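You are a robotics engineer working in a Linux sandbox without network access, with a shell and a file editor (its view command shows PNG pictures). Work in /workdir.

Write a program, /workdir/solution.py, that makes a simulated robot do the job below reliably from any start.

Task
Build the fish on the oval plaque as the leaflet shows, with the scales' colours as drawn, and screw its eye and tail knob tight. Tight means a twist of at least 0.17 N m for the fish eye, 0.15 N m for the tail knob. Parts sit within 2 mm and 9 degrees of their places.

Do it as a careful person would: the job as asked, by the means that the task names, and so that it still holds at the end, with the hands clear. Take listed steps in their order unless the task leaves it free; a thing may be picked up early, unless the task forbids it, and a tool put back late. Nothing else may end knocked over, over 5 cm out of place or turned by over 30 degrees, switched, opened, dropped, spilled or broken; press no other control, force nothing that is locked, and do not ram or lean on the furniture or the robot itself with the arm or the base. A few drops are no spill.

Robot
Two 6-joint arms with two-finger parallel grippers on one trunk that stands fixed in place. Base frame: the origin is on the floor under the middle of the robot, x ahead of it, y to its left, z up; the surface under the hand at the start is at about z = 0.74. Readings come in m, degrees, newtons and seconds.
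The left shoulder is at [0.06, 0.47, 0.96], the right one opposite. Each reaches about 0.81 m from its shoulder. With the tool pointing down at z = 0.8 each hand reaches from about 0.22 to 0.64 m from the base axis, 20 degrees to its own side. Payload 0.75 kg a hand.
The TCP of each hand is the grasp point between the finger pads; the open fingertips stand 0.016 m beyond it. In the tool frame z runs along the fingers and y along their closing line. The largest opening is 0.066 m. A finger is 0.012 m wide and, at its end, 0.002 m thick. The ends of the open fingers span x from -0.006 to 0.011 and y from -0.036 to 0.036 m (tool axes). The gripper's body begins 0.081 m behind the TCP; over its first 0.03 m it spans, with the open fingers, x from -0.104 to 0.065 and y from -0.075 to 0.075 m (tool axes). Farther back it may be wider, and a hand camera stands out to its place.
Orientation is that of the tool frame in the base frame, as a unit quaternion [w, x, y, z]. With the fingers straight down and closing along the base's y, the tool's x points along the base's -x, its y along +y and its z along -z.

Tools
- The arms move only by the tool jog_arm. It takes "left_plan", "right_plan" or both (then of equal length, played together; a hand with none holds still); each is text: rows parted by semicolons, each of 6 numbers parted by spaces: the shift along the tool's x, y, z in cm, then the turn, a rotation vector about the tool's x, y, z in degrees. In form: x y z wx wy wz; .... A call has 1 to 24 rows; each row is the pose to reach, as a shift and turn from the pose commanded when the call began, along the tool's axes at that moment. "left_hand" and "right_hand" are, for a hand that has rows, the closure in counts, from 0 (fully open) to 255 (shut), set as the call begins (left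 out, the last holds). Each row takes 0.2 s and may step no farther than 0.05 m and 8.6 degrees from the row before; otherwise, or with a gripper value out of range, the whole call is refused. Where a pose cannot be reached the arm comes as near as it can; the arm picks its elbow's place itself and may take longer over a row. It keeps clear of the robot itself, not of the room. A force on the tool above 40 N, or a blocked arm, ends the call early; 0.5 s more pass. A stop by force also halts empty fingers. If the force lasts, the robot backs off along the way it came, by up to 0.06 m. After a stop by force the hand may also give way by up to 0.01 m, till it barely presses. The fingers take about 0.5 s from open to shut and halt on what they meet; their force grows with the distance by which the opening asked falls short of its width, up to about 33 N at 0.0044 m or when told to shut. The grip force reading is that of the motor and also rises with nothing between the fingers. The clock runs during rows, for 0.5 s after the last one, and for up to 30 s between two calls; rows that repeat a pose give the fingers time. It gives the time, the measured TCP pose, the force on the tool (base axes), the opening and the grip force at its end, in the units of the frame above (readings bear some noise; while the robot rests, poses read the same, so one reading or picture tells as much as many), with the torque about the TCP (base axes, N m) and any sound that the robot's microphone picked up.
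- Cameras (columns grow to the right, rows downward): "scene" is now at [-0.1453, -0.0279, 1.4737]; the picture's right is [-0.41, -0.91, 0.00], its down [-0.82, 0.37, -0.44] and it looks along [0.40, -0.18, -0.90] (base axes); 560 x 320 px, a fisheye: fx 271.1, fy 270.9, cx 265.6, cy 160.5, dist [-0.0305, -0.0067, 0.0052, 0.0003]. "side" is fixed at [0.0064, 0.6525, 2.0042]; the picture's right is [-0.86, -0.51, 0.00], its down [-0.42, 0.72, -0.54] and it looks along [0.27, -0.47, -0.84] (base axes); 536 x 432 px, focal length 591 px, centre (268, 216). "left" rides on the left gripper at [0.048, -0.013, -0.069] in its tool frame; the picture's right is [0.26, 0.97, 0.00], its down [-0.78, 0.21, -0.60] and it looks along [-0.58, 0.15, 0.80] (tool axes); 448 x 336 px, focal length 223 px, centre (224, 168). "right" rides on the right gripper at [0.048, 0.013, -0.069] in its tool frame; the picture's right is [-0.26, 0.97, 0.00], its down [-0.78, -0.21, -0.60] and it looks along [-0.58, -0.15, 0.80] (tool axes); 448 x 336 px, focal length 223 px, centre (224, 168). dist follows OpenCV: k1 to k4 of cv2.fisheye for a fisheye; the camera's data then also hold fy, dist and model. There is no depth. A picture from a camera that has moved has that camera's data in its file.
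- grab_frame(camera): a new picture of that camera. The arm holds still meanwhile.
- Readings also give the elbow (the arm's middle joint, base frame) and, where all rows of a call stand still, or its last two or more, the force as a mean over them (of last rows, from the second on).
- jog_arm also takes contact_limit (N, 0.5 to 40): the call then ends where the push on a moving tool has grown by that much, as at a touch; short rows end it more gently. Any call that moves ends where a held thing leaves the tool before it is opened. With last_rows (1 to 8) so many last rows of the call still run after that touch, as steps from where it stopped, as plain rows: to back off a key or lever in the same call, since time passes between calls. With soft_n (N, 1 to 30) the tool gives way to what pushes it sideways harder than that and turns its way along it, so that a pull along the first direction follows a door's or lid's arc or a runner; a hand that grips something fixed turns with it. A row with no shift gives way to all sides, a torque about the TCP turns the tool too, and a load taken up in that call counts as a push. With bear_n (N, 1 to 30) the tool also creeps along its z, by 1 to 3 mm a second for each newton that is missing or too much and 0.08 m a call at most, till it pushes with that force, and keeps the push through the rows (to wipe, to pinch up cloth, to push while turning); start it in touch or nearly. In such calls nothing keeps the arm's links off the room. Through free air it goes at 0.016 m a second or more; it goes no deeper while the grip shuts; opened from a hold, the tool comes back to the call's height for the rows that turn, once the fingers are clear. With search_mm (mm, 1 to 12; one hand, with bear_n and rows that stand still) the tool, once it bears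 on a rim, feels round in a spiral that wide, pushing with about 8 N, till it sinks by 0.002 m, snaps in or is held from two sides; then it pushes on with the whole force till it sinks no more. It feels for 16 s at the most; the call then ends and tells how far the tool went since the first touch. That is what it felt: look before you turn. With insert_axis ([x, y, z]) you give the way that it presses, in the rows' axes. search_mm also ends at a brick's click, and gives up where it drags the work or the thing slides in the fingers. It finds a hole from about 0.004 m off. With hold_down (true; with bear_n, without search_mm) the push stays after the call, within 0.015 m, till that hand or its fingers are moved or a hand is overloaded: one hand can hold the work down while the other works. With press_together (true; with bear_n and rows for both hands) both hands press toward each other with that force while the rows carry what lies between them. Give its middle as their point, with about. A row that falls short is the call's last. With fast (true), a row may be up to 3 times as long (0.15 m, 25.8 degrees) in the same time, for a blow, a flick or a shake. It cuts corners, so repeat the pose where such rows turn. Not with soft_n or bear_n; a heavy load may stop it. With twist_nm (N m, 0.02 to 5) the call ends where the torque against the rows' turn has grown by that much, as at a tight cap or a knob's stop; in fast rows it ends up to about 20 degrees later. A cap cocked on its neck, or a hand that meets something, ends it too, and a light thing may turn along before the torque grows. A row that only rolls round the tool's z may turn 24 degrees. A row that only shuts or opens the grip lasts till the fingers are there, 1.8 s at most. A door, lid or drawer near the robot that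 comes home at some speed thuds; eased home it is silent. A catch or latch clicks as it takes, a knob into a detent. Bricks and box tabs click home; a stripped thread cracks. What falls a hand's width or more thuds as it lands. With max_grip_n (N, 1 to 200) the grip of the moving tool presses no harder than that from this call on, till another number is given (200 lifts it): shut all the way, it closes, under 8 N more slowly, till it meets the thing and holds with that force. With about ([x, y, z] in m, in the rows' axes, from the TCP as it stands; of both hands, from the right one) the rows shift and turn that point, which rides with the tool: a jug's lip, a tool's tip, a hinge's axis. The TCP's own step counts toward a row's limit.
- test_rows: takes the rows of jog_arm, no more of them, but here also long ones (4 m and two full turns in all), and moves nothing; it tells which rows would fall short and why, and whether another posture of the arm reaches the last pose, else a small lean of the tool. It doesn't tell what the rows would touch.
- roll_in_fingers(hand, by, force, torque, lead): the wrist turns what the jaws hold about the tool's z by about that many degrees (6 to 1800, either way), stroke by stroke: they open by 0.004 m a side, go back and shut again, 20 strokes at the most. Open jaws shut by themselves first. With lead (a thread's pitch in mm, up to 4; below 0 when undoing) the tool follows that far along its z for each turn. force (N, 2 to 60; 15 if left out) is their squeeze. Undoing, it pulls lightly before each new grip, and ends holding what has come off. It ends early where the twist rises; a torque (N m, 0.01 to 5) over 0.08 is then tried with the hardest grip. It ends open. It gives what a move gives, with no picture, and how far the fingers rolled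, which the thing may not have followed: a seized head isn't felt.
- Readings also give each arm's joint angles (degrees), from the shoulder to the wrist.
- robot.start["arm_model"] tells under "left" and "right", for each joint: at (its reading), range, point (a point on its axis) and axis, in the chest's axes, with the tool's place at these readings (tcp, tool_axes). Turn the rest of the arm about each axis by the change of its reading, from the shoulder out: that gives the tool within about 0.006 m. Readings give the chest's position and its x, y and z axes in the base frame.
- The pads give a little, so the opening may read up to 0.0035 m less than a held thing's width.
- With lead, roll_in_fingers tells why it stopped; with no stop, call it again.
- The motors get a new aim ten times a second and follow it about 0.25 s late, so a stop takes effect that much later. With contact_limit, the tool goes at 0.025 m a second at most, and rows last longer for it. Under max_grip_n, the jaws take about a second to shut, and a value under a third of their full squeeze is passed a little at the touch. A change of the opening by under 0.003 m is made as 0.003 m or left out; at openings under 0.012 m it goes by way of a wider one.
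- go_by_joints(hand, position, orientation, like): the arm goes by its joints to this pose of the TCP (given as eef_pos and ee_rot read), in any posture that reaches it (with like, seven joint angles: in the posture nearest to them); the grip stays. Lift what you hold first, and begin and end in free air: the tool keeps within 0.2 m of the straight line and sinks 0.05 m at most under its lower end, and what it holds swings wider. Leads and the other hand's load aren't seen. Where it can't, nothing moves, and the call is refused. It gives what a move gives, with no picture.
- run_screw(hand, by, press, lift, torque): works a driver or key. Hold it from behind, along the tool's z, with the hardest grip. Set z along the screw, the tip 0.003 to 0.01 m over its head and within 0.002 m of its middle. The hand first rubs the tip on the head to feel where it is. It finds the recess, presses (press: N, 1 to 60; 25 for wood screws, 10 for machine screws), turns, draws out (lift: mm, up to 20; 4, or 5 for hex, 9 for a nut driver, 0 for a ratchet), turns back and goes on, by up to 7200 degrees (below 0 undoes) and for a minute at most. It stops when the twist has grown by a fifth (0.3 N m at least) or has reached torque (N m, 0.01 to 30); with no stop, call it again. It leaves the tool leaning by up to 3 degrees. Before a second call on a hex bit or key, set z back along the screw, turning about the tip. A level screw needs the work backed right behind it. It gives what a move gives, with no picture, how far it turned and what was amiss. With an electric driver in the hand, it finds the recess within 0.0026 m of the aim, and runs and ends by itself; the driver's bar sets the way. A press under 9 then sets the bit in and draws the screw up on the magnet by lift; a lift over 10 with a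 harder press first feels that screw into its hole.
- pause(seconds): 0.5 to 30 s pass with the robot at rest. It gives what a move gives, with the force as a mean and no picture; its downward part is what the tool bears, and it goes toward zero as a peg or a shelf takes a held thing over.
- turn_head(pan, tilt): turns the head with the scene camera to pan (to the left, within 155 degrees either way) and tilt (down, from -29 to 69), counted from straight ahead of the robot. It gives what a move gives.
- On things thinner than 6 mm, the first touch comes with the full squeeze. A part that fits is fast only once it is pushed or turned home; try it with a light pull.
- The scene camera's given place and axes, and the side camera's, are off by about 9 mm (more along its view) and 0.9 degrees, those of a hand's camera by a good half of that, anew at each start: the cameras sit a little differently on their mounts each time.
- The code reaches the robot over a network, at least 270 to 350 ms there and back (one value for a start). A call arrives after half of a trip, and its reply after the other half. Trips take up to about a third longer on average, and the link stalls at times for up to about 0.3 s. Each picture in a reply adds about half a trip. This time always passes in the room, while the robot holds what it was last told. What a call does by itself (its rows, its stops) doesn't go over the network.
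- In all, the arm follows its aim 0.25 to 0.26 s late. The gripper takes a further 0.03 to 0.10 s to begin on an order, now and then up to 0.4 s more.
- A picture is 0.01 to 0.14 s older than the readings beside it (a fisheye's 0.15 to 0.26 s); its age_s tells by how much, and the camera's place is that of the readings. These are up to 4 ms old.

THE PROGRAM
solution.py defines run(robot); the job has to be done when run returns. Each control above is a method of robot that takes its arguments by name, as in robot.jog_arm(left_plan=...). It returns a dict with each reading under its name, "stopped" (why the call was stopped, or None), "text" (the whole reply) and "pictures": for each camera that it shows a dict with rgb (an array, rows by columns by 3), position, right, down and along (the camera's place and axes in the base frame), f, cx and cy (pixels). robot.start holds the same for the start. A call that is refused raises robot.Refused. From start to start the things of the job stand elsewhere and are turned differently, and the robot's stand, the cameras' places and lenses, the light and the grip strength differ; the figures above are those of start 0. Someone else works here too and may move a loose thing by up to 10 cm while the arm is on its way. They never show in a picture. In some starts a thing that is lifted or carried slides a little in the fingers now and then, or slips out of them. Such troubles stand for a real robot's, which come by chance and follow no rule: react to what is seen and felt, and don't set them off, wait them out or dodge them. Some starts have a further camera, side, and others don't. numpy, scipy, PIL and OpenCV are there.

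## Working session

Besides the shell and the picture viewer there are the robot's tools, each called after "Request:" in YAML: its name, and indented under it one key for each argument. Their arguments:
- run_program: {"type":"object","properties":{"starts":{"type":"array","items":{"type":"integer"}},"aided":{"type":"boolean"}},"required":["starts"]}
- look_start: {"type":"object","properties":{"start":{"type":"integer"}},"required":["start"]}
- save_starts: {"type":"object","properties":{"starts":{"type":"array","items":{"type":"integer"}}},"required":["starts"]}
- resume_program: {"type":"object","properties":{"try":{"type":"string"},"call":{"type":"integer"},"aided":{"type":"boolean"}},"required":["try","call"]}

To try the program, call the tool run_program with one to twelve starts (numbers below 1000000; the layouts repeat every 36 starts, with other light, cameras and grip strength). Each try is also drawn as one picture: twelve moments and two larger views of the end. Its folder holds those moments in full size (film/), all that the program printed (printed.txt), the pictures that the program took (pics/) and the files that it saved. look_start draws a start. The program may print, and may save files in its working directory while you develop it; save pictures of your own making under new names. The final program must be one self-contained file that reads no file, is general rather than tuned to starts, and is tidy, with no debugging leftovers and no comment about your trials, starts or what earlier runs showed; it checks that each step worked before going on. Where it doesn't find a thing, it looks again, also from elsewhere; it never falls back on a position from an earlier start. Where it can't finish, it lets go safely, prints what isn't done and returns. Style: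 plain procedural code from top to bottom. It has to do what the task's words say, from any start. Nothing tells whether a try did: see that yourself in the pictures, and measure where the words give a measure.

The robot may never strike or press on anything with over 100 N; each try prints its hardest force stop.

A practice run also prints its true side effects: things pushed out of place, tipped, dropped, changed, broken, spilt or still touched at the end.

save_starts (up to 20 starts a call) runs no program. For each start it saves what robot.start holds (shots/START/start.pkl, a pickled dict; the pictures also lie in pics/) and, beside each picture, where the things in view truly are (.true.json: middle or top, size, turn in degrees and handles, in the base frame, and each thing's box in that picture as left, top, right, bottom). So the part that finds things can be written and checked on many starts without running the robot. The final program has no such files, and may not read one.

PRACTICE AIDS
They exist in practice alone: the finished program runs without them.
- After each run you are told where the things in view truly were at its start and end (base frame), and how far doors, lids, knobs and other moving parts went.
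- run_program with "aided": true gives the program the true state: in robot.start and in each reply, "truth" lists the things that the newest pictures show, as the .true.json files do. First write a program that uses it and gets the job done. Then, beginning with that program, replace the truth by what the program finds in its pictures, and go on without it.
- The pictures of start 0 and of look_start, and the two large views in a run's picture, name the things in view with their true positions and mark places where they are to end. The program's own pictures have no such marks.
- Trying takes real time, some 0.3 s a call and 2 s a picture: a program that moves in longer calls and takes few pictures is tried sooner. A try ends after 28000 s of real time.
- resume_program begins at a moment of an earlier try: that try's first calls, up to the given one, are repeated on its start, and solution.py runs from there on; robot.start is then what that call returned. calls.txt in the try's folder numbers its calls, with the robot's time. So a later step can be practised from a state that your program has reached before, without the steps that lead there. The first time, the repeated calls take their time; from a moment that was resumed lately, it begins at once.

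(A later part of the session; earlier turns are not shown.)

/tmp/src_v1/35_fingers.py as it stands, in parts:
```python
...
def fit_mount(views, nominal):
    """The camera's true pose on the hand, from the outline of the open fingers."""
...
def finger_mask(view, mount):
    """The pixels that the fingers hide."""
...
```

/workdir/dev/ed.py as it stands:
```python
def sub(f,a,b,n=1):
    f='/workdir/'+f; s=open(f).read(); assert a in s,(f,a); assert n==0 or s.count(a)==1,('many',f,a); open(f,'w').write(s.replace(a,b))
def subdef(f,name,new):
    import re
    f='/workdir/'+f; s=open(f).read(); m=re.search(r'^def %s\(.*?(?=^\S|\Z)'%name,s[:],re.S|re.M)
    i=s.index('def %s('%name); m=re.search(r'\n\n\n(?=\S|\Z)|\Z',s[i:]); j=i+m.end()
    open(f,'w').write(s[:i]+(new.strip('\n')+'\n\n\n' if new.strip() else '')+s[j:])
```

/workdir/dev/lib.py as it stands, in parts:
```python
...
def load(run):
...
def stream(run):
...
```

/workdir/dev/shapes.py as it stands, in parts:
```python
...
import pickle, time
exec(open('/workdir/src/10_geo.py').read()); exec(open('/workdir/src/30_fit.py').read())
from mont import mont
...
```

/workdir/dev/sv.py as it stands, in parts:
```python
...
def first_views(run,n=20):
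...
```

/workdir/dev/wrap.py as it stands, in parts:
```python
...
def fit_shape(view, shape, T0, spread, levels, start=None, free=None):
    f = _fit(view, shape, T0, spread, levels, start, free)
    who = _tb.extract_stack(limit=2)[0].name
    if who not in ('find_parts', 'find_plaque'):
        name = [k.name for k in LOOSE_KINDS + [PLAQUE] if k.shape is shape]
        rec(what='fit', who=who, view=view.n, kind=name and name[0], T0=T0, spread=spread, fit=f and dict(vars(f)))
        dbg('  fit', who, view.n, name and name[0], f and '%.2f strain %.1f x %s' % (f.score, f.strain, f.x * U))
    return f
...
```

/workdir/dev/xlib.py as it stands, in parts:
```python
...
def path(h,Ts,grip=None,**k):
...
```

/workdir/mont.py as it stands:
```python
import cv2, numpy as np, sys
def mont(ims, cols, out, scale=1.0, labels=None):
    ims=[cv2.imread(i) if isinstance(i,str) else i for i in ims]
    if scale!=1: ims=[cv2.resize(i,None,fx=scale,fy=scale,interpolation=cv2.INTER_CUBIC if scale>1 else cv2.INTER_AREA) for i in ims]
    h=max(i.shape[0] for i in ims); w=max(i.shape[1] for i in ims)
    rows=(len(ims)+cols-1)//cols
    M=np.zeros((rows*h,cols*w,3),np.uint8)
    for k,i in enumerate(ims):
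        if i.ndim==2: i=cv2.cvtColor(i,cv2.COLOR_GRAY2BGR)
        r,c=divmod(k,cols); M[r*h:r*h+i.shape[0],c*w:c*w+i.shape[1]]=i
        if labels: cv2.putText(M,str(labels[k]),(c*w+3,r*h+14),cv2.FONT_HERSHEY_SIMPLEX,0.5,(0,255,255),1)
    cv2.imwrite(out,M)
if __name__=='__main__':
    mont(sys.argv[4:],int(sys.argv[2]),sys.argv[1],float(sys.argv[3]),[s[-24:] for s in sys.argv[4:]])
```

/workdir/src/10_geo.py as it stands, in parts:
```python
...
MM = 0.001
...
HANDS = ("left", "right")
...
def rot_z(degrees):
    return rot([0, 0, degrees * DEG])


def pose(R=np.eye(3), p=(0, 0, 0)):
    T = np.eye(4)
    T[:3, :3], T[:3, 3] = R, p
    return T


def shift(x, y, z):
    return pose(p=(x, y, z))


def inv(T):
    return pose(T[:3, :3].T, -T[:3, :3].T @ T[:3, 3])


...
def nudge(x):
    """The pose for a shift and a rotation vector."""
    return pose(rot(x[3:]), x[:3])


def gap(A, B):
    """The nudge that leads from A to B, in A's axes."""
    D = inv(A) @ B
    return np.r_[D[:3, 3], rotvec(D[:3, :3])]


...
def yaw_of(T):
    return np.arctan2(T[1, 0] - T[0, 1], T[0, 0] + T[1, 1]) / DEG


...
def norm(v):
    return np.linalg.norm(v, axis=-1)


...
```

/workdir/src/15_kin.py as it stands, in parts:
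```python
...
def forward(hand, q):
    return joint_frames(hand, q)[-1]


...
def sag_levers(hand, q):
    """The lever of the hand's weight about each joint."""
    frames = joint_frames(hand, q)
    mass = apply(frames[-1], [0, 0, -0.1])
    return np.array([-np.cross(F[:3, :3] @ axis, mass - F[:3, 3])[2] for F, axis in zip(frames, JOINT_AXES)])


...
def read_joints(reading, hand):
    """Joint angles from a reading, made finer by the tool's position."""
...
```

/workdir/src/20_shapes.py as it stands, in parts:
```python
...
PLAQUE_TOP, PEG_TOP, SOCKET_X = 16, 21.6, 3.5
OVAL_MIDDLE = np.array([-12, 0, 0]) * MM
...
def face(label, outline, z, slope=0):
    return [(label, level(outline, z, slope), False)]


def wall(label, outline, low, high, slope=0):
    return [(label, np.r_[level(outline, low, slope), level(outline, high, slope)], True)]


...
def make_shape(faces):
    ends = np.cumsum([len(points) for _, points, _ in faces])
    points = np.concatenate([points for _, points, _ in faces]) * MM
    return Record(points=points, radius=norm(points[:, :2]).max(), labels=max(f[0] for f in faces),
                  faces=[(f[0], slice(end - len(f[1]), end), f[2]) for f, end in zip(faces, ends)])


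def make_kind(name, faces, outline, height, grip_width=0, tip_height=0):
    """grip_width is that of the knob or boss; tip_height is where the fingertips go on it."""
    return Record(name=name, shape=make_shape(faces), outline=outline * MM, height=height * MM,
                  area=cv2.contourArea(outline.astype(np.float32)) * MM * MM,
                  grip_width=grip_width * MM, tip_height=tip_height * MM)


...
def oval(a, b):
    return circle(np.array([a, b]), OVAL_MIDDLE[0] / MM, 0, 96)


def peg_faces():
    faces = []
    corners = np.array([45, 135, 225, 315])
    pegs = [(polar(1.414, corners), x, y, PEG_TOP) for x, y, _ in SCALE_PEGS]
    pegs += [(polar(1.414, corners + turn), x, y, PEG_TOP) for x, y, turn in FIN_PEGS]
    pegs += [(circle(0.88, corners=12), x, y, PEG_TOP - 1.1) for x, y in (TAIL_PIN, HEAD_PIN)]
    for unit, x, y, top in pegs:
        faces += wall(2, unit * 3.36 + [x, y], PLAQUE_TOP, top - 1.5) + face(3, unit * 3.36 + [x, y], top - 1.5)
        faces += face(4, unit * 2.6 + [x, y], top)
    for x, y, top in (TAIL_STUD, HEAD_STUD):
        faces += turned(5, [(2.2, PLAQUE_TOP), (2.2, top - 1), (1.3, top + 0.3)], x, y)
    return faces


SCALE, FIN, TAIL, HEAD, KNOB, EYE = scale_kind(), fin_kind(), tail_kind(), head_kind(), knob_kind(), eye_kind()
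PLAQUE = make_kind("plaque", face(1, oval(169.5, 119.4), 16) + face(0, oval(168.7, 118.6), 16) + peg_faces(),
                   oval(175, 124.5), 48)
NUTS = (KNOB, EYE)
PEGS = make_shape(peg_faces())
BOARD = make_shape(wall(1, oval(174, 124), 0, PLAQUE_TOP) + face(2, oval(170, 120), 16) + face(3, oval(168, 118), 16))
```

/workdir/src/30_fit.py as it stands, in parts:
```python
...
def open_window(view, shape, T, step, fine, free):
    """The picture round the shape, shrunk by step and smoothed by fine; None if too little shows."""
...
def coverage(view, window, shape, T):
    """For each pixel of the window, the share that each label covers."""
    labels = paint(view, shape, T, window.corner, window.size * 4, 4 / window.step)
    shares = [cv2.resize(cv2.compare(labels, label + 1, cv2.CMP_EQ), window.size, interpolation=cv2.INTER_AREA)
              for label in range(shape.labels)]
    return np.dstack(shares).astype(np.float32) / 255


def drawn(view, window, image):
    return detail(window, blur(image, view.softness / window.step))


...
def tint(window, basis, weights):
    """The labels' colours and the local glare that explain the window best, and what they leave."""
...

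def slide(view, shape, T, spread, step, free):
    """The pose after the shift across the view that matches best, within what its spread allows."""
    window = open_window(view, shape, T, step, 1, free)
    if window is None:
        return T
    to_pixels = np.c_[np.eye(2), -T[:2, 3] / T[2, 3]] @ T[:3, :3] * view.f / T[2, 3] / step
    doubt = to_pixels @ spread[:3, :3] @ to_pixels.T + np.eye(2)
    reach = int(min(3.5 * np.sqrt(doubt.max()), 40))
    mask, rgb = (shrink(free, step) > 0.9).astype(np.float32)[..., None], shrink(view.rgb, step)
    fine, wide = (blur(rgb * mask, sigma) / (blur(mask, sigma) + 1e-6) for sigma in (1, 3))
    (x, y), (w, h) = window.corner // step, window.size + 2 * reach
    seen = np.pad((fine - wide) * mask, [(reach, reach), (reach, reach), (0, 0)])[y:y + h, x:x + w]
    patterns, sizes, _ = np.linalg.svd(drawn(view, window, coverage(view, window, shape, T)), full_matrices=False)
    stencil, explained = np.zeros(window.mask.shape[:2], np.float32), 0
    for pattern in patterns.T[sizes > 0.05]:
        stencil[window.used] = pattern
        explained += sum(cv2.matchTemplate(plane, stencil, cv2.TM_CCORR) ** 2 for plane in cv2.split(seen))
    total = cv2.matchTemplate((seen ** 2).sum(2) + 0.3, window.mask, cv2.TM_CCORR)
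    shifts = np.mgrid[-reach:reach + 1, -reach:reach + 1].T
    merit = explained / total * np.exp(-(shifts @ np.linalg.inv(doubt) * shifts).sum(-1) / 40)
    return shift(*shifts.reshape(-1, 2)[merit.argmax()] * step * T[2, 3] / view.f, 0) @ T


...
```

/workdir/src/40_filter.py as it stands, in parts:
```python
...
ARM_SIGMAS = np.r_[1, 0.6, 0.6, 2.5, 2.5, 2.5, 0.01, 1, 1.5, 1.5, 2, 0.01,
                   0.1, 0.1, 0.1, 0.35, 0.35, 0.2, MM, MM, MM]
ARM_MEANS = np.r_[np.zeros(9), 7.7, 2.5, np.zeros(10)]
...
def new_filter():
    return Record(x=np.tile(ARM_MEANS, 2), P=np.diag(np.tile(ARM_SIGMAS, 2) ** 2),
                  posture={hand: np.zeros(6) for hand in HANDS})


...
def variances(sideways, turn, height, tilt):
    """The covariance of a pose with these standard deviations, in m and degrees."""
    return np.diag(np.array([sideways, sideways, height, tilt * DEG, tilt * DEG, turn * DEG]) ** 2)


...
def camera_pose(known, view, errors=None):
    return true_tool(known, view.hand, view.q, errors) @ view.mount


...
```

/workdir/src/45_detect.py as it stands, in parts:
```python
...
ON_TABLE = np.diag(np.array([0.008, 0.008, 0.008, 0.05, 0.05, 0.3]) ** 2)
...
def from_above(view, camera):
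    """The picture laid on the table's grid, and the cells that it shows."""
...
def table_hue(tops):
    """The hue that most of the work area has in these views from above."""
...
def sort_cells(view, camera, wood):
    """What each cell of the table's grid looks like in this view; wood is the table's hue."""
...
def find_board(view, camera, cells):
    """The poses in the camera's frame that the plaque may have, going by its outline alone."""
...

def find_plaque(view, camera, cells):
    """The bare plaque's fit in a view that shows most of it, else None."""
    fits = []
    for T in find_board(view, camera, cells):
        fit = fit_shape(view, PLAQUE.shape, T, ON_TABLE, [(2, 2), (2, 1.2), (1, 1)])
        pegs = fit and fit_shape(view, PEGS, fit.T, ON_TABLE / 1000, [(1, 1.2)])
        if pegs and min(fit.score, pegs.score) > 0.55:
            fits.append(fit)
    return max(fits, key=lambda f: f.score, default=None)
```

View /workdir/v/a.png

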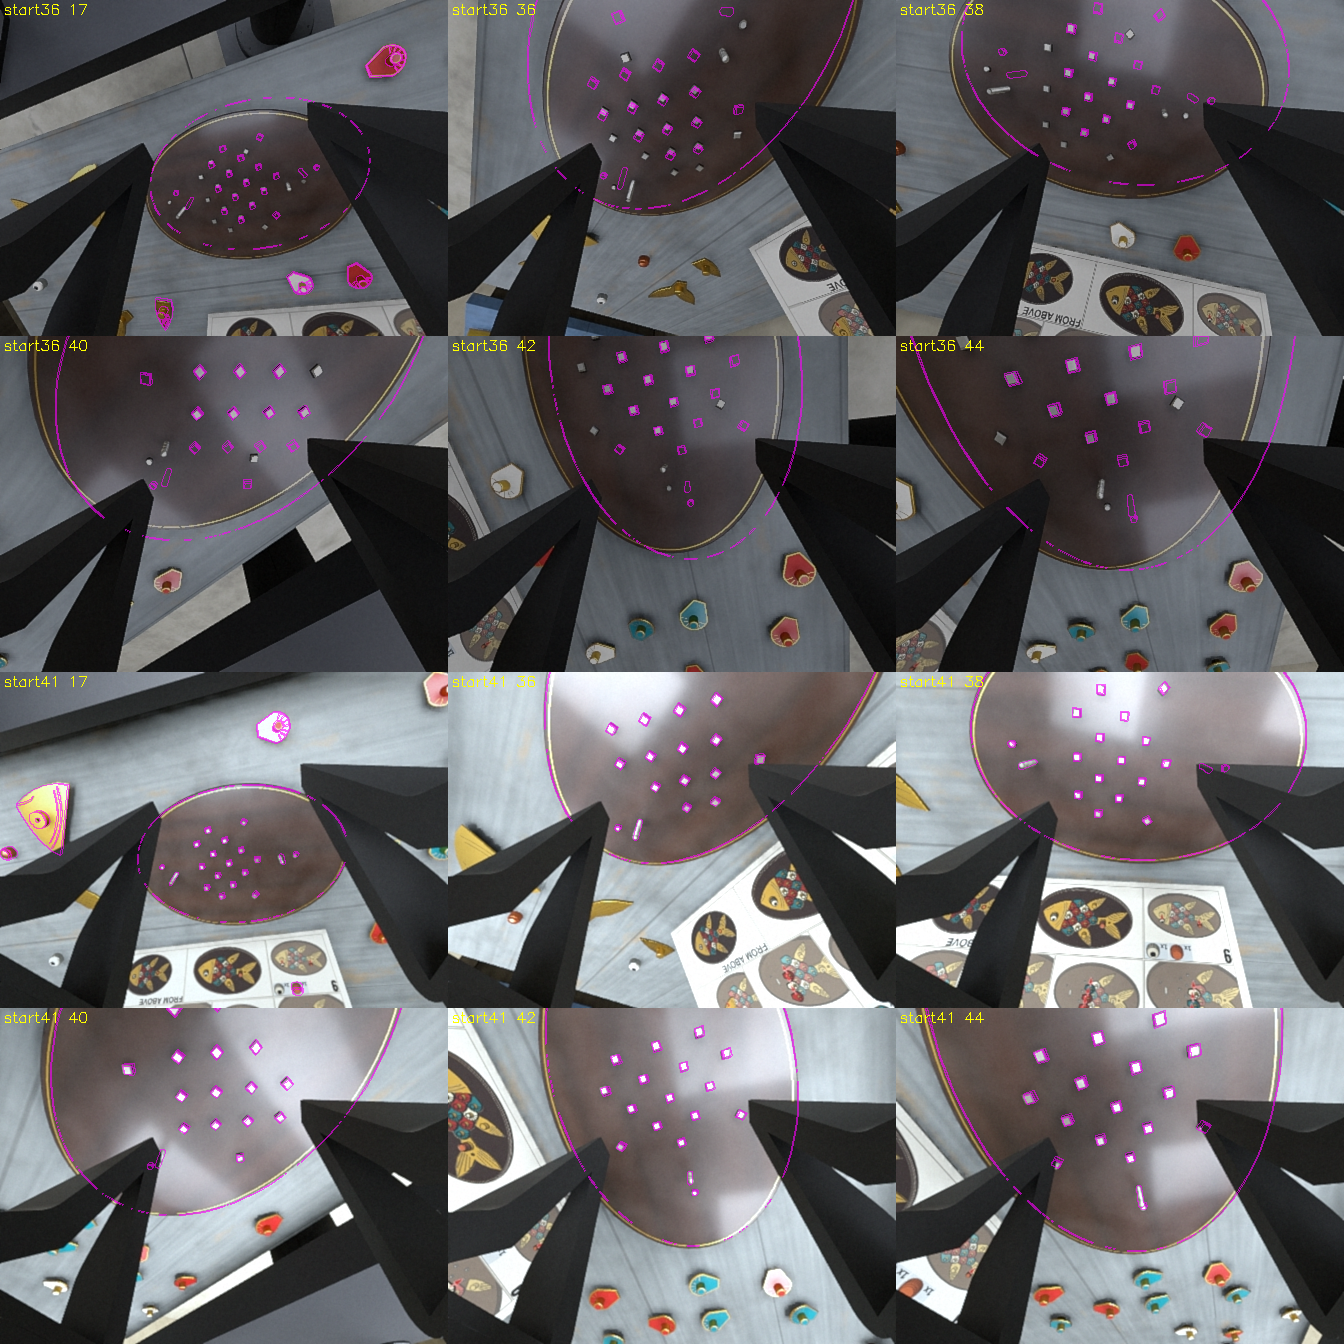

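```bash
cd /workdir && cat > dev/b2.py <<'E'
exec(open('/workdir/dev/sv.py').read())
from scipy.optimize import least_squares
for run in sys.argv[1:]:
    L,V=stream(run); obs=[]
    stated=[v.mount for v in V.values() if v.hand=='right'][0]; mount=V[44].mount
    for e in L:
        if e['what']=='fit' and e['who']=='track_plaque' and e['n']<=44 and e['fit']:
            v=V[e['view']]; v.mount=mount; v.free=~finger_mask(v,mount)
            f=fit_shape(v,PLAQUE.shape,e['fit']['T'],ON_TABLE*4,[(2,1.2),(1,1),(1,1)],e['fit']['T']); obs.append((v,f))
    t=[t for e in L if e['what']=='call' for t in e['r'].get('truth') or [] if 'plaque' in t['name']][0]
    P0=pose(rot_z(t['yaw']),t['centre'][:2]+[.74])@shift(*-OVAL_MIDDLE)
    print(run,'mount-stated',gap(stated,mount)*U,[round(f.score,2) for v,f in obs])
    for ms in (np.full(6,1e-6),np.r_[[3e-3]*3,[1e-6]*3],np.r_[[3e-3]*3,[.01]*3]):
        sig=np.r_[ARM_SIGMAS[:12],ARM_SIGMAS[18:],ms,.03,.03,.0004,.002,.002,.2,np.tile(ARM_SIGMAS[12:18],len(obs))]
        def res(u):
            x=u*sig; r=[u]
            for i,(v,f) in enumerate(obs):
                q=v.q+x[:6]+(ARM_MEANS[6:12]+x[6:12])*sag_levers('right',v.q)+x[27+6*i:33+6*i]
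                C=forward('right',q)@shift(*x[12:15])@mount@nudge(x[15:21])
                cov=np.linalg.inv(f.information)+variances(.2e-3,.1,.2e-3,.1)
                r.append(np.linalg.cholesky(np.linalg.inv(cov)).T@gap(inv(C)@P0@nudge(x[21:27]),f.T))
            return np.concatenate(r)
        s=least_squares(res,np.zeros(len(sig)),max_nfev=8); x=s.x*sig
        print('  chi %.1f'%(2*s.cost),'off',x[:6],'sag',x[6:12],'shift',x[12:15]*1e3,'mount',x[15:21]*U,'plaque',(x[21:27]*U)[[0,1,5]])
E
python3 dev/b2.py 021_start41 021_start49 013_start5 021_start44 020_start9 | sed -E 's/ +/ /g'
```

```text
021_start41 mount-stated [-1.77 2.3 0.35 -0.18 -0.18 -0.24] [np.float64(0.69), np.float64(0.78), np.float64(0.76), np.float64(0.61), np.float64(0.72), np.float64(0.74)]
 chi 440.6 off [ 0.17 0.16 -0.43 -2.32 -1.75 3.16] sag [-0. -0.16 -1.05 -0.36 0.7 0. ] shift [ 0.6 -1.52 -2.3 ] mount [-0. 0. -0. -0. 0. 0.] plaque [ 4.45 16.08 -5.02]
 chi 412.0 off [ 0.17 0.95 -0.48 -2.25 -2.7 3.38] sag [-0. 0.5 -1.11 -0.46 0.49 -0. ] shift [ 0.14 -0.21 -1.19] mount [-2.22 5.8 -9.02 -0. 0. 0. ] plaque [ 2.7 18.38 -5.27]
 chi 387.5 off [ 0.18 0.93 -0.46 -2.54 -2.58 3.92] sag [ 0. 0.45 -1.04 -0.63 0.32 0. ] shift [ 0.11 -0.11 -1.15] mount [-1.2 5.62 -8.68 -0.11 0.53 0.69] plaque [ 3. 18.15 -6.04]
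021_start49 mount-stated [-3.2 -0.79 -4.05 -0.06 -0.06 -0.56] [np.float64(0.66), np.float64(0.75), np.float64(0.83), np.float64(0.83), np.float64(0.83), np.float64(0.72)]
 chi 271.2 off [-0.01 -0.85 -0.19 0.92 -1.95 -0.47] sag [ 0. 2.82 1.39 0.12 -0.35 0. ] shift [ 2.35 -2.19 -2.67] mount [-0. 0. -0. -0. 0. 0.] plaque [-3.29 8.48 2.46]
 chi 229.8 off [-0.01 -0.09 0.39 0.91 -3.36 0.03] sag [ 0. 2.84 1.94 0.11 -0.52 -0. ] shift [ 0.35 -0.29 -1.17] mount [-3.34 4.33 -9.88 -0. 0. 0. ] plaque [-2.94 8.82 1.95]
 chi 222.7 off [-0. -0.12 0.4 0.76 -3.27 0.18] sag [ 0. 2.83 2.02 0.01 -0.57 0. ] shift [ 0.31 -0.24 -1.13] mount [-2.89 4.3 -9.44 -0.26 0.2 0.27] plaque [-2.79 8.59 1.76]
013_start5 mount-stated [ 6.02 2.78 4.22 0.14 0.03 -0.52] [np.float64(0.72), np.float64(0.8), np.float64(0.81), np.float64(0.82), np.float64(0.8), np.float64(0.79)]
 chi 3.8 off [ 0.09 0.06 -0.21 -1.55 -0.93 -1.25] sag [-0. 0.15 -0.35 -0.09 0.05 0. ] shift [ 0.08 -0.52 0.17] mount [-0. -0. 0. -0. 0. 0.] plaque [ 4.74 8.28 -0.88]
 chi 3.4 off [ 0.09 0.02 -0.2 -1.56 -0.88 -1.29] sag [ 0. 0.11 -0.35 -0.08 0.06 0. ] shift [ 0.01 -0.06 0.07] mount [-0.53 -0.3 0.54 -0. -0. -0. ] plaque [ 4.88 8.2 -0.84]
 chi 3.0 off [ 0.09 0.01 -0.2 -1.55 -0.84 -1.3 ] sag [-0. 0.1 -0.34 -0.12 0.03 -0. ] shift [-0. -0.07 0.08] mount [-0.6 -0.27 0.68 -0.09 0.01 -0.05] plaque [ 4.93 8.17 -0.78]
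021_start44 mount-stated [ 0.3 -2.28 -0.39 0.03 -0.42 -0.29] [np.float64(0.77), np.float64(0.81), np.float64(0.82), np.float64(0.85), np.float64(0.82), np.float64(0.8)]
 chi 9.1 off [ 0.02 0.06 -0.22 -0.62 0.95 -1.46] sag [ 0. 0.04 -0.34 -0.03 0.02 -0. ] shift [0.63 0.49 0.29] mount [ 0. -0. -0. -0. -0. -0.] plaque [ 2.26 -0.94 -0.88]
 chi 8.1 off [ 0.02 -0.02 -0.2 -0.64 1.04 -1.53] sag [-0. -0.02 -0.31 -0.01 0.05 0. ] shift [0.07 0.06 0.11] mount [ 0.37 -1.21 0.35 -0. -0. -0. ] plaque [ 2.52 -1.21 -0.81]
 chi 5.8 off [ 0.02 -0.03 -0.19 -0.6 1.14 -1.62] sag [ 0. -0.03 -0.29 -0.11 -0.02 0. ] shift [0.05 0.03 0.14] mount [ 0.17 -1.13 0.69 -0.23 -0.01 -0.12] plaque [ 2.64 -1.25 -0.62]
020_start9 mount-stated [-2.88 -1.23 1.11 0.01 -0.45 0.12] [np.float64(0.86), np.float64(0.82), np.float64(0.83), np.float64(0.88), np.float64(0.8), np.float64(0.83)]
 chi 6.8 off [ 0.04 -0. 0.13 -3.4 1.64 2.11] sag [ 0. -0.4 0.11 -0.01 -0.03 -0. ] shift [ 0.45 -0.17 0.34] mount [-0. -0. 0. -0. 0. 0.] plaque [ 8.15 -2.72 -1.21]
 chi 6.3 off [ 0.04 -0.07 0.07 -3.41 1.76 2.03] sag [-0. -0.35 0.01 -0.01 -0.01 -0. ] shift [ 0.05 -0.01 0.1 ] mount [-0.25 -0.89 0.51 -0. 0. 0. ] plaque [ 8.18 -2.61 -1.12]
 chi 6.1 off [ 0.04 -0.09 0.08 -3.44 1.77 1.95] sag [-0. -0.34 0.04 -0.02 -0.02 0. ] shift [0.04 0. 0.11] mount [-0.08 -0.89 0.55 -0.02 -0.02 0.12] plaque [ 8.23 -2.7 -1.14]
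```

```bash
cd /workdir && cat > /tmp/c.py <<'E'
exec(open('/workdir/dev/lib.py').read())
for run in sys.argv[1:]:
    L,V=stream(run); print(run)
    for e in L:
        if e['n']>44: break
        if e['what']=='call' and 'time' in e['r']: r=e['r']
        if e['what']=='view' and e['n'] in (4,17,19,36,38,40,42,44):
            v=V[e['n']]; q=read_joints(r,v.hand); print(' ',e['n'],v.f,v.centre,v.q-q,gap(forward(v.hand,q),forward(v.hand,v.q))*U)
E
python3 /tmp/c.py 021_start41 021_start49 021_start44; ls runs/021_start41 runs/021_start41/pics | head -30; cat runs/021_start41/pics/000_right.json
```

```text
021_start41
  4 223.3 [223.5 167.5] [-0.02  0.    0.06 -0.05 -0.08 -0.01] [ 0.09 -0.32  0.35  0.05  0.03  0.01]
  17 223.3 [223.5 167.5] [ 0.04  0.09 -0.14 -0.02  0.16 -0.01] [ 0.12  0.11  0.01  0.12  0.05 -0.05]
  19 223.3 [223.5 167.5] [ 0.04 -0.03 -0.01 -0.13  0.04 -0.04] [ 0.08 -0.16 -0.27  0.09 -0.09 -0.07]
  36 223.3 [223.5 167.5] [ 0.06  0.1  -0.15 -0.01  0.15  0.01] [ 0.4   0.19  0.04  0.1  -0.01 -0.05]
  38 223.3 [223.5 167.5] [-0.01 -0.05  0.1   0.01 -0.04  0.01] [ 0.16 -0.18  0.09 -0.    0.01  0.03]
  40 223.3 [223.5 167.5] [-0.13 -0.03  0.14  0.22 -0.29 -0.14] [ 0.46 -0.24  0.43  0.24 -0.16  0.05]
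  42 223.3 [223.5 167.5] [-0.07 -0.15  0.18  0.05 -0.18  0.  ] [ 0.38 -0.29 -0.22  0.04 -0.15  0.06]
  44 223.3 [223.5 167.5] [-0.1  -0.13  0.22  0.18 -0.21 -0.28] [ 0.34  0.03 -0.05 -0.03 -0.22 -0.11]
021_start49
  4 223.3 [223.5 167.5] [ 0.06  0.04 -0.02 -0.02  0.08  0.02] [-0.36  0.39  0.06 -0.05  0.07 -0.04]
  17 223.3 [223.5 167.5] [-0.02  0.07 -0.13  0.03  0.04  0.04] [-0.24  0.3  -0.22 -0.04  0.    0.03]
  19 223.3 [223.5 167.5] [-0.02  0.06 -0.11 -0.04 -0.55 -0.02] [-1.79  1.48 -0.1  -0.4  -0.44 -0.01]
  36 223.3 [223.5 167.5] [ 0.04  0.03 -0.03 -0.01  0.04 -0.03] [ 0.19  0.12  0.06  0.04  0.01 -0.07]
  38 223.3 [223.5 167.5] [ 0.02  0.02 -0.06  0.07  0.05  0.04] [-0.09  0.34 -0.22 -0.06  0.01  0.03]
  40 223.3 [223.5 167.5] [-0.04  0.07 -0.07  0.14  0.08 -0.13] [-0.08 -0.17  0.12  0.02 -0.15 -0.03]
  42 223.3 [223.5 167.5] [-0.03  0.   -0.06  0.07 -0.02  0.07] [-0.15 -0.3  -0.26  0.03 -0.1   0.13]
  44 223.3 [223.5 167.5] [-0.06 -0.06  0.03  0.26 -0.03 -0.1 ] [-0.33  0.12 -0.24 -0.02 -0.23  0.1 ]
021_start44
  4 223.3 [223.5 167.5] [-0.02  0.1  -0.18 -0.05  0.07 -0.01] [ 0.08 -0.46 -0.09  0.03  0.03  0.05]
  17 223.3 [223.5 167.5] [ 0.04  0.08 -0.19 -0.06  0.09  0.03] [-0.07  0.35 -0.29  0.05 -0.06 -0.03]
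  19 223.3 [223.5 167.5] [ 0.    0.06 -0.11 -0.35 -0.13  0.  ] [-1.46 -0.21 -0.05  0.12 -0.37  0.05]
  36 223.3 [223.5 167.5] [ 0.01  0.06 -0.1  -0.03 -0.    0.18] [-0.09  0.47 -0.02 -0.04 -0.04  0.16]
  38 223.3 [223.5 167.5] [-0.02  0.02 -0.04  0.03 -0.01 -0.01] [-0.2   0.06 -0.04 -0.05 -0.01  0.01]
  40 223.3 [223.5 167.5] [-0.03  0.02 -0.05 -0.    0.06  0.  ] [ 0.22  0.01 -0.13 -0.03 -0.01  0.03]
  42 223.3 [223.5 167.5] [-0.02  0.08 -0.15 -0.01  0.08 -0.01] [-0.13 -0.39 -0.14 -0.    0.    0.02]
  44 223.3 [223.5 167.5] [-0.01 -0.01  0.12  0.05 -0.14 -0.04] [ 0.11  0.2   0.51 -0.01 -0.05 -0.  ]
runs/021_start41:
calls.txt
dbg.txt
film
film.png
log.bin
pics
printed.txt
solution.py

runs/021_start41/pics:
000_left.json
000_left.png
000_right.json
000_right.png
000_scene.json
000_scene.png
000_side.json
000_side.png
005_left.json
005_left.png
007_left.json
007_left.png
009_left.json
009_left.png
012_left.json
012_left.png
014_left.json
014_left.png
016_left.json
{"position": [0.3002, -0.0459, 1.0749], "right": [0.2477, 0.9687, -0.0142], "down": [0.7837, -0.1918, 0.5908], "along": [0.5696, -0.1574, -0.8067], "f": 223.3, "cx": 224.0, "cy": 168.0, "age_s": 0.042}
```

```bash
cd /workdir && cat runs/021_start41/pics/037_right.json; echo; cat > /tmp/c.py <<'E'
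exec(open('/workdir/dev/lib.py').read())
for run in sys.argv[1:]:
    L,V=stream(run); print(run)
    for e in L:
        if e['what']=='fit' and e['who']=='track_plaque' and 36<=e['n']<=44 and e['fit']:
            v=V[e['view']]; o=[]; rgb=v.rgb.copy()
            for k in (-.1,-.05,0,.05):
                g=np.mgrid[:336,:448].T.transpose(1,0,2)[...,::-1].astype('f4'); n=(g-v.centre)/v.f; m=(n*(1+k*(n**2).sum(-1,keepdims=True))*v.f+v.centre).astype('f4')
                v.rgb=cv2.remap(rgb,m,None,cv2.INTER_LINEAR,borderMode=cv2.BORDER_REPLICATE)
                f=fit_shape(v,PLAQUE.shape,e['fit']['T'],ON_TABLE*4,[(4,1.2),(2,1.2),(2,1.2),(1,1),(1,1)],e['fit']['T'])
                o.append('%.2f'%f.score)
                if k==0: x=f.x
            print(e['view'],o,x*U)
E
python3 /tmp/c.py 021_start41 021_start49 021_start44
```

```text
{"position": [0.3386, -0.7051, 1.0882], "right": [0.2518, 0.9675, -0.0216], "down": [0.8469, -0.2096, 0.4887], "along": [0.4684, -0.1413, -0.8722], "f": 223.3, "cx": 224.0, "cy": 168.0, "age_s": 0.034}
021_start41
36 ['0.60', '0.74', '0.79', '0.74'] [-0.06 -0.06 -0.25 -0.32  0.32  0.03]
38 ['0.64', '0.62', '0.68', '0.61'] [ 0.22  1.08 -2.69  2.18 -0.46 -0.04]
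40 ['0.62', '0.59', '0.76', '0.66'] [-0.25  0.63 -0.2   2.14  0.77 -0.34]
42 ['0.68', '0.77', '0.71', '0.72'] [-0.15 -0.05  0.18 -0.53  0.55  0.04]
44 ['0.64', '0.65', '0.74', '0.68'] [-0.08  0.11  0.21  0.5   0.37  0.  ]
021_start49
36 ['0.60', '0.73', '0.77', '0.74'] [ 1.25  1.04 -4.1   1.62 -1.39  0.21]
38 ['0.55', '0.68', '0.82', '0.68'] [ 0.54  0.87 -2.91  1.61 -1.53 -0.09]
40 ['0.65', '0.66', '0.82', '0.65'] [ 0.16  0.24 -0.49  1.19 -0.78 -0.04]
42 ['0.65', '0.79', '0.84', '0.69'] [ 0.34  0.72 -0.35  2.1  -1.13 -0.04]
44 ['0.57', '0.65', '0.79', '0.71'] [ 0.25  0.63  0.4   1.93 -0.6  -0.3 ]
021_start44
36 ['0.62', '0.71', '0.78', '0.76'] [-0.21 -1.    0.78 -2.55 -0.07 -0.28]
38 ['0.66', '0.75', '0.82', '0.73'] [-0.01 -0.01 -0.07 -0.11 -0.    0.01]
40 ['0.65', '0.71', '0.85', '0.64'] [-0.    0.01  0.12  0.02 -0.    0.08]
42 ['0.70', '0.79', '0.81', '0.74'] [ 0.02 -0.03 -0.09 -0.06 -0.09  0.01]
44 ['0.59', '0.63', '0.79', '0.71'] [ 0.05 -0.02  0.06  0.04 -0.08 -0.02]
```

```bash
cd /workdir && cat > dev/cache.py <<'E'
exec(open('/workdir/dev/sv.py').read())
os.makedirs('/workdir/cache',exist_ok=True)
for run in sorted(sum([[os.path.basename(r) for r in glob.glob('/workdir/runs/%s%s'%(a,'' if '_' in a else '_*'))] for a in sys.argv[1:]],[])):
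    V,truth=first_views(run); K=new_filter(); wood={}
    for h in HANDS:
        vs=[v for v in V if v.hand==h]; m=fit_mount(vs[:9],vs[0].mount)
        for v in vs: v.mount=m; v.free=~finger_mask(v,m); v.C=camera_pose(K,v)
        wood[h]=table_hue([from_above(v,v.C) for v in vs[:9]])
    for v in V: v.rgb=v.rgb.astype('u1'); v.wood=wood[v.hand]
    pickle.dump((V,truth),open('/workdir/cache/'+run+'.pkl','wb'))
E
python3 dev/cache.py 020 021 013 012_start1 014_start13
cat >> dev/lib.py <<'E'
def cached(pat='*',half=None):
    fs=sorted(glob.glob('/workdir/cache/'+pat+'.pkl'))
    for f in fs if half is None else fs[half::2]:
        V,truth=pickle.load(open(f,'rb'))
        for v in V: v.rgb=v.rgb.astype('f4')
        yield os.path.basename(f)[:-4],V,truth
E
cat > dev/p1.py <<'E'
exec(open('/workdir/dev/lib.py').read())
RIM=make_shape(face(1, oval(169.5, 119.4), 16) + face(0, oval(168.7, 118.6), 16))
FULL=make_shape(wall(6, oval(174, 124), 0, PLAQUE_TOP) + face(1, oval(169.5, 119.4), 16) + face(7, oval(168.7, 118.6), 16)+peg_faces())
def sc(v,shape,T):
    w=open_window(v,shape,T,1,1.2,v.free)
    if w is None: return 0
    left=tint(w,drawn(v,w,coverage(v,w,shape,T)),np.ones(len(w.seen),'f4'))[2]
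    return 1-(left**2).sum()/(w.seen**2).sum()
for run,V,truth in cached(half=int(sys.argv[1])):
    t=[t for t in truth if 'plaque' in t['name']][0]; P0=pose(rot_z(t['yaw']),t['centre'][:2]+[.74])@shift(*-OVAL_MIDDLE); o=[]
    for v in V[15:20]:
        T=inv(v.C)@P0
        f=fit_shape(v,BOARD,T,4*ON_TABLE,[(8,1.5),(4,1.5)],T)
        f=fit_shape(v,FULL,T,4*ON_TABLE,[(4,2),(4,1.2),(2,1.2)],f.T)
        f=fit_shape(v,PLAQUE.shape,T,4*ON_TABLE,[(2,1.2),(1,1)],f.T)
        o.append('%2.0f/%2.0f/%2.0f'%(100*f.score,100*sc(v,RIM,f.T),100*sc(v,PEGS,f.T)))
    print(run.ljust(12),*o,flush=True)
E
time (python3 dev/p1.py 0 > /tmp/a.txt & python3 dev/p1.py 1 > /tmp/b.txt; wait); sort /tmp/a.txt /tmp/b.txt
```

```text
012_start1   84/60/94 85/60/95 86/75/92 83/58/95 80/58/91
013_start11  83/58/94 87/71/96 86/73/93 86/54/96 82/54/91
013_start21  84/67/93 86/75/95 88/79/93 81/53/96 82/64/91
013_start5   81/51/95 80/59/93 82/59/94 81/46/96 82/46/94
013_start9    6/ 6/ 0 84/55/93 82/65/96 70/71/ 0  7/ 9/ 9
014_start13  82/54/95 85/59/95 83/61/95 84/61/97 81/55/92
020_start14  84/56/95 80/64/94 87/69/93 19/59/29 84/60/91
020_start2   87/57/96 86/66/95 83/69/91 85/54/95 81/62/88
020_start20  73/38/96 82/49/94 77/30/94 75/33/97 69/42/94
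020_start27  80/51/91 68/31/83 80/61/87 74/34/90 77/40/93
020_start3   79/49/95 77/54/92 76/50/92 79/56/96 85/49/94
020_start9   85/54/95 82/61/94 89/70/96 78/38/93 85/60/95
021_start36  82/57/94 84/63/96 85/70/94 86/59/97 80/66/91
021_start37  84/67/94 82/60/95 87/76/94 83/65/97 80/60/90
021_start40  76/32/97 72/53/91 77/52/91 74/33/95 70/35/92
021_start41  76/38/93 73/56/88 75/49/90 73/31/95 82/47/94
021_start42  88/69/96 88/71/95 88/78/94 89/72/96 84/67/91
021_start43  85/59/94 86/70/95 85/72/94 87/64/96 81/63/91
021_start44  83/54/94 80/58/95 86/67/93 83/52/97 80/55/92
021_start46  83/41/94 79/54/93 58/39/82 77/42/95 82/53/90
021_start47  88/64/95 86/71/96 88/75/94 83/59/96 82/70/90
021_start48  83/57/94 82/63/94 86/72/92 16/19/17 79/57/88
021_start49  83/49/94 83/63/93 80/58/94 85/59/96 84/54/93
021_start51  76/35/94 74/45/88 72/26/92 76/46/91 83/46/93
real	0m26.559s
user	0m50.142s
sys	0m0.311s
```

```bash
cd /workdir && python3 - <<'E'
import sys; sys.path.insert(0,'dev')
from ed import *
sub('src/20_shapes.py','''PLAQUE = make_kind("plaque", face(1, oval(169.5, 119.4), 16) + face(0, oval(168.7, 118.6), 16) + peg_faces(),
                   oval(175, 124.5), 48)
NUTS = (KNOB, EYE)
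PEGS = make_shape(peg_faces())
BOARD = make_shape(wall(1, oval(174, 124), 0, PLAQUE_TOP) + face(2, oval(170, 120), 16) + face(3, oval(168, 118), 16))
''','''NUTS = (KNOB, EYE)
PLAQUE = make_kind("plaque", rim_faces(0) + peg_faces(), oval(175, 124.5), 48)
PEGS, RIM = make_shape(peg_faces()), make_shape(rim_faces(0))
BOARD = make_shape(wall(2, oval(174, 124), 0, PLAQUE_TOP) + rim_faces(3))
PEGGED_BOARD = make_shape(wall(6, oval(174, 124), 0, PLAQUE_TOP) + rim_faces(7) + peg_faces())
''')
sub('src/20_shapes.py','def peg_faces():','''def rim_faces(inner_label):
    return face(1, oval(169.5, 119.4), PLAQUE_TOP) + face(inner_label, oval(168.7, 118.6), PLAQUE_TOP)


def peg_faces():''')
sub('src/30_fit.py','def slide(view','''def match(view, shape, T, free):
    """The share of the picture's detail round the shape that it explains as it is posed."""
    window = open_window(view, shape, T, 1, 1.2, free)
    if window is None:
        return 0
    left = tint(window, drawn(view, window, coverage(view, window, shape, T)), 1)[2]
    return 1 - (left ** 2).sum() / ((window.seen ** 2).sum() + 1e-6)


def slide(view''')
subdef('src/45_detect.py','find_plaque','''
def lock_plaque(view, T):
    """The bare plaque's pose in the camera's frame, from a rough one; None unless both rim and pegs match."""
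    start = T
    for shape, levels in ((BOARD, [(8, 1.5), (4, 1.5)]), (PEGGED_BOARD, [(4, 2), (4, 1.2), (2, 1.2)]),
                          (PLAQUE.shape, [(2, 1.2), (1, 1)])):
        fit = fit_shape(view, shape, T, 4 * ON_TABLE, levels, start)
        if fit is None:
            return None
        start = fit.T
    return start if match(view, PEGS, start, view.free) > 0.8 and match(view, RIM, start, view.free) > 0.2 else None
''')
E
cat > dev/p2.py <<'E'
exec(open('/workdir/dev/lib.py').read())
for run,V,truth in cached(half=int(sys.argv[1])):
    t=[t for t in truth if 'plaque' in t['name']][0]; P0=pose(rot_z(t['yaw']),t['centre'][:2]+[.74])@shift(*-OVAL_MIDDLE); o=[]
    for i,v in enumerate(V[6:15]):
        for T in find_board(v,v.C,sort_cells(v,v.C,v.wood)):
            g=gap(P0,v.C@T)*U; L=lock_plaque(v,T)
            if abs(g[5])<90 or L is not None: o.append('%d:(%.0f,%.0f)%s'%(i,norm(g[:2]),g[5],'-' if L is None else '[%.0f %.0f]'%(norm(gap(P0,v.C@L)[:2])*1e3,yaw_of(inv(P0)@v.C@L))))
    w=[]
    for v in V[15:20]:
        L=lock_plaque(v,inv(v.C)@P0)
        if L is not None:
            for d in ((23,20),(0,40),(-23,20)):
                f=fit_shape(v,PLAQUE.shape,L@shift(d[0]*MM,d[1]*MM,0),ON_TABLE,[(2,1.2),(1,1)],L@shift(d[0]*MM,d[1]*MM,0)); w.append((match(v,PEGS,f.T,v.free),match(v,RIM,f.T,v.free)))
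    print(run.ljust(12),*o,'wrong',np.max(w,0),flush=True)
E
time (python3 dev/p2.py 0 > /tmp/a.txt & python3 dev/p2.py 1 > /tmp/b.txt; wait); sort /tmp/a.txt /tmp/b.txt
```

```text
012_start1   0:(25,-3)- 1:(26,0)[19 -0] 2:(419,28)- wrong [0.94 0.06]
013_start11  0:(5,-2)[5 -1] 1:(4,-1)[6 -1] wrong [0.94 0.08]
013_start21  0:(37,3)- 1:(38,1)[29 2] 4:(26,-1)- wrong [0.96 0.05]
013_start5   0:(12,-2)[11 -2] 1:(12,-2)[10 -2] 1:(365,-0)- 2:(360,10)- wrong [0.95 0.07]
013_start9   0:(33,2)- 1:(38,2)- wrong [0.95 0.05]
014_start13  0:(9,2)[12 2] 1:(12,-0)[8 2] 2:(13,-3)[8 2] 4:(44,-22)- 5:(13,4)[6 2] wrong [0.95 0.18]
020_start14  0:(23,-3)[21 -2] 1:(25,-3)- wrong [0.94 0.05]
020_start2   0:(8,0)[3 0] 1:(6,-1)[5 -0] 2:(6,-3)[6 -0] wrong [0.95 0.06]
020_start20  0:(32,-3)- 1:(22,-6)[21 -4] 6:(801,62)- 7:(794,74)- 8:(819,51)- wrong [0.95 0.11]
020_start27  0:(37,6)- 1:(28,5)[26 2] wrong [0.94 0.11]
020_start3   0:(19,0)[16 2] 1:(13,2)[12 3] 2:(14,1)- wrong [0.95 0.03]
020_start9   0:(33,2)- 1:(38,2)[22 1] wrong [0.95 0.06]
021_start36  0:(32,-1)[28 4] 1:(24,3)[19 4] wrong [0.96 0.07]
021_start37  0:(24,-2)- 1:(29,-1)[19 -0] 1:(420,-5)- 2:(410,4)- 4:(26,-32)- wrong [0.95 0.07]
021_start40  1:(11,7)- 4:(19,0)[17 0] 5:(18,4)[19 0] wrong [0.95 0.06]
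021_start41  0:(17,-1)[14 -2] 1:(15,-3)[12 -2] 1:(359,4)- 2:(349,17)- wrong [0.95 0.05]
021_start42  0:(6,-3)[5 1] 1:(7,1)[2 1] wrong [0.95 0.14]
021_start43  0:(18,5)[19 2] 1:(16,2)[18 2] 2:(22,3)[17 2] wrong [0.94 0.04]
021_start44  0:(3,-3)[2 -3] 1:(7,-3)[5 -2] wrong [0.95 0.07]
021_start46  0:(19,3)- 1:(20,3)- 2:(28,1)- wrong [0.94 0.13]
021_start47  0:(5,-1)[5 -1] 1:(8,1)[6 -1] wrong [0.94 0.08]
021_start48  0:(13,-9)- 1:(6,-4)[7 -2] wrong [0.94 0.02]
021_start49  0:(8,3)- 1:(8,5)- 2:(13,-2)- 4:(18,2)- 5:(13,1)[6 2] wrong [0.95 0.25]
021_start51  0:(28,10)- 1:(26,1)[25 0] 6:(765,84)- wrong [0.94 0.04]
real	2m5.513s
user	3m58.916s
sys	0m1.171s
```

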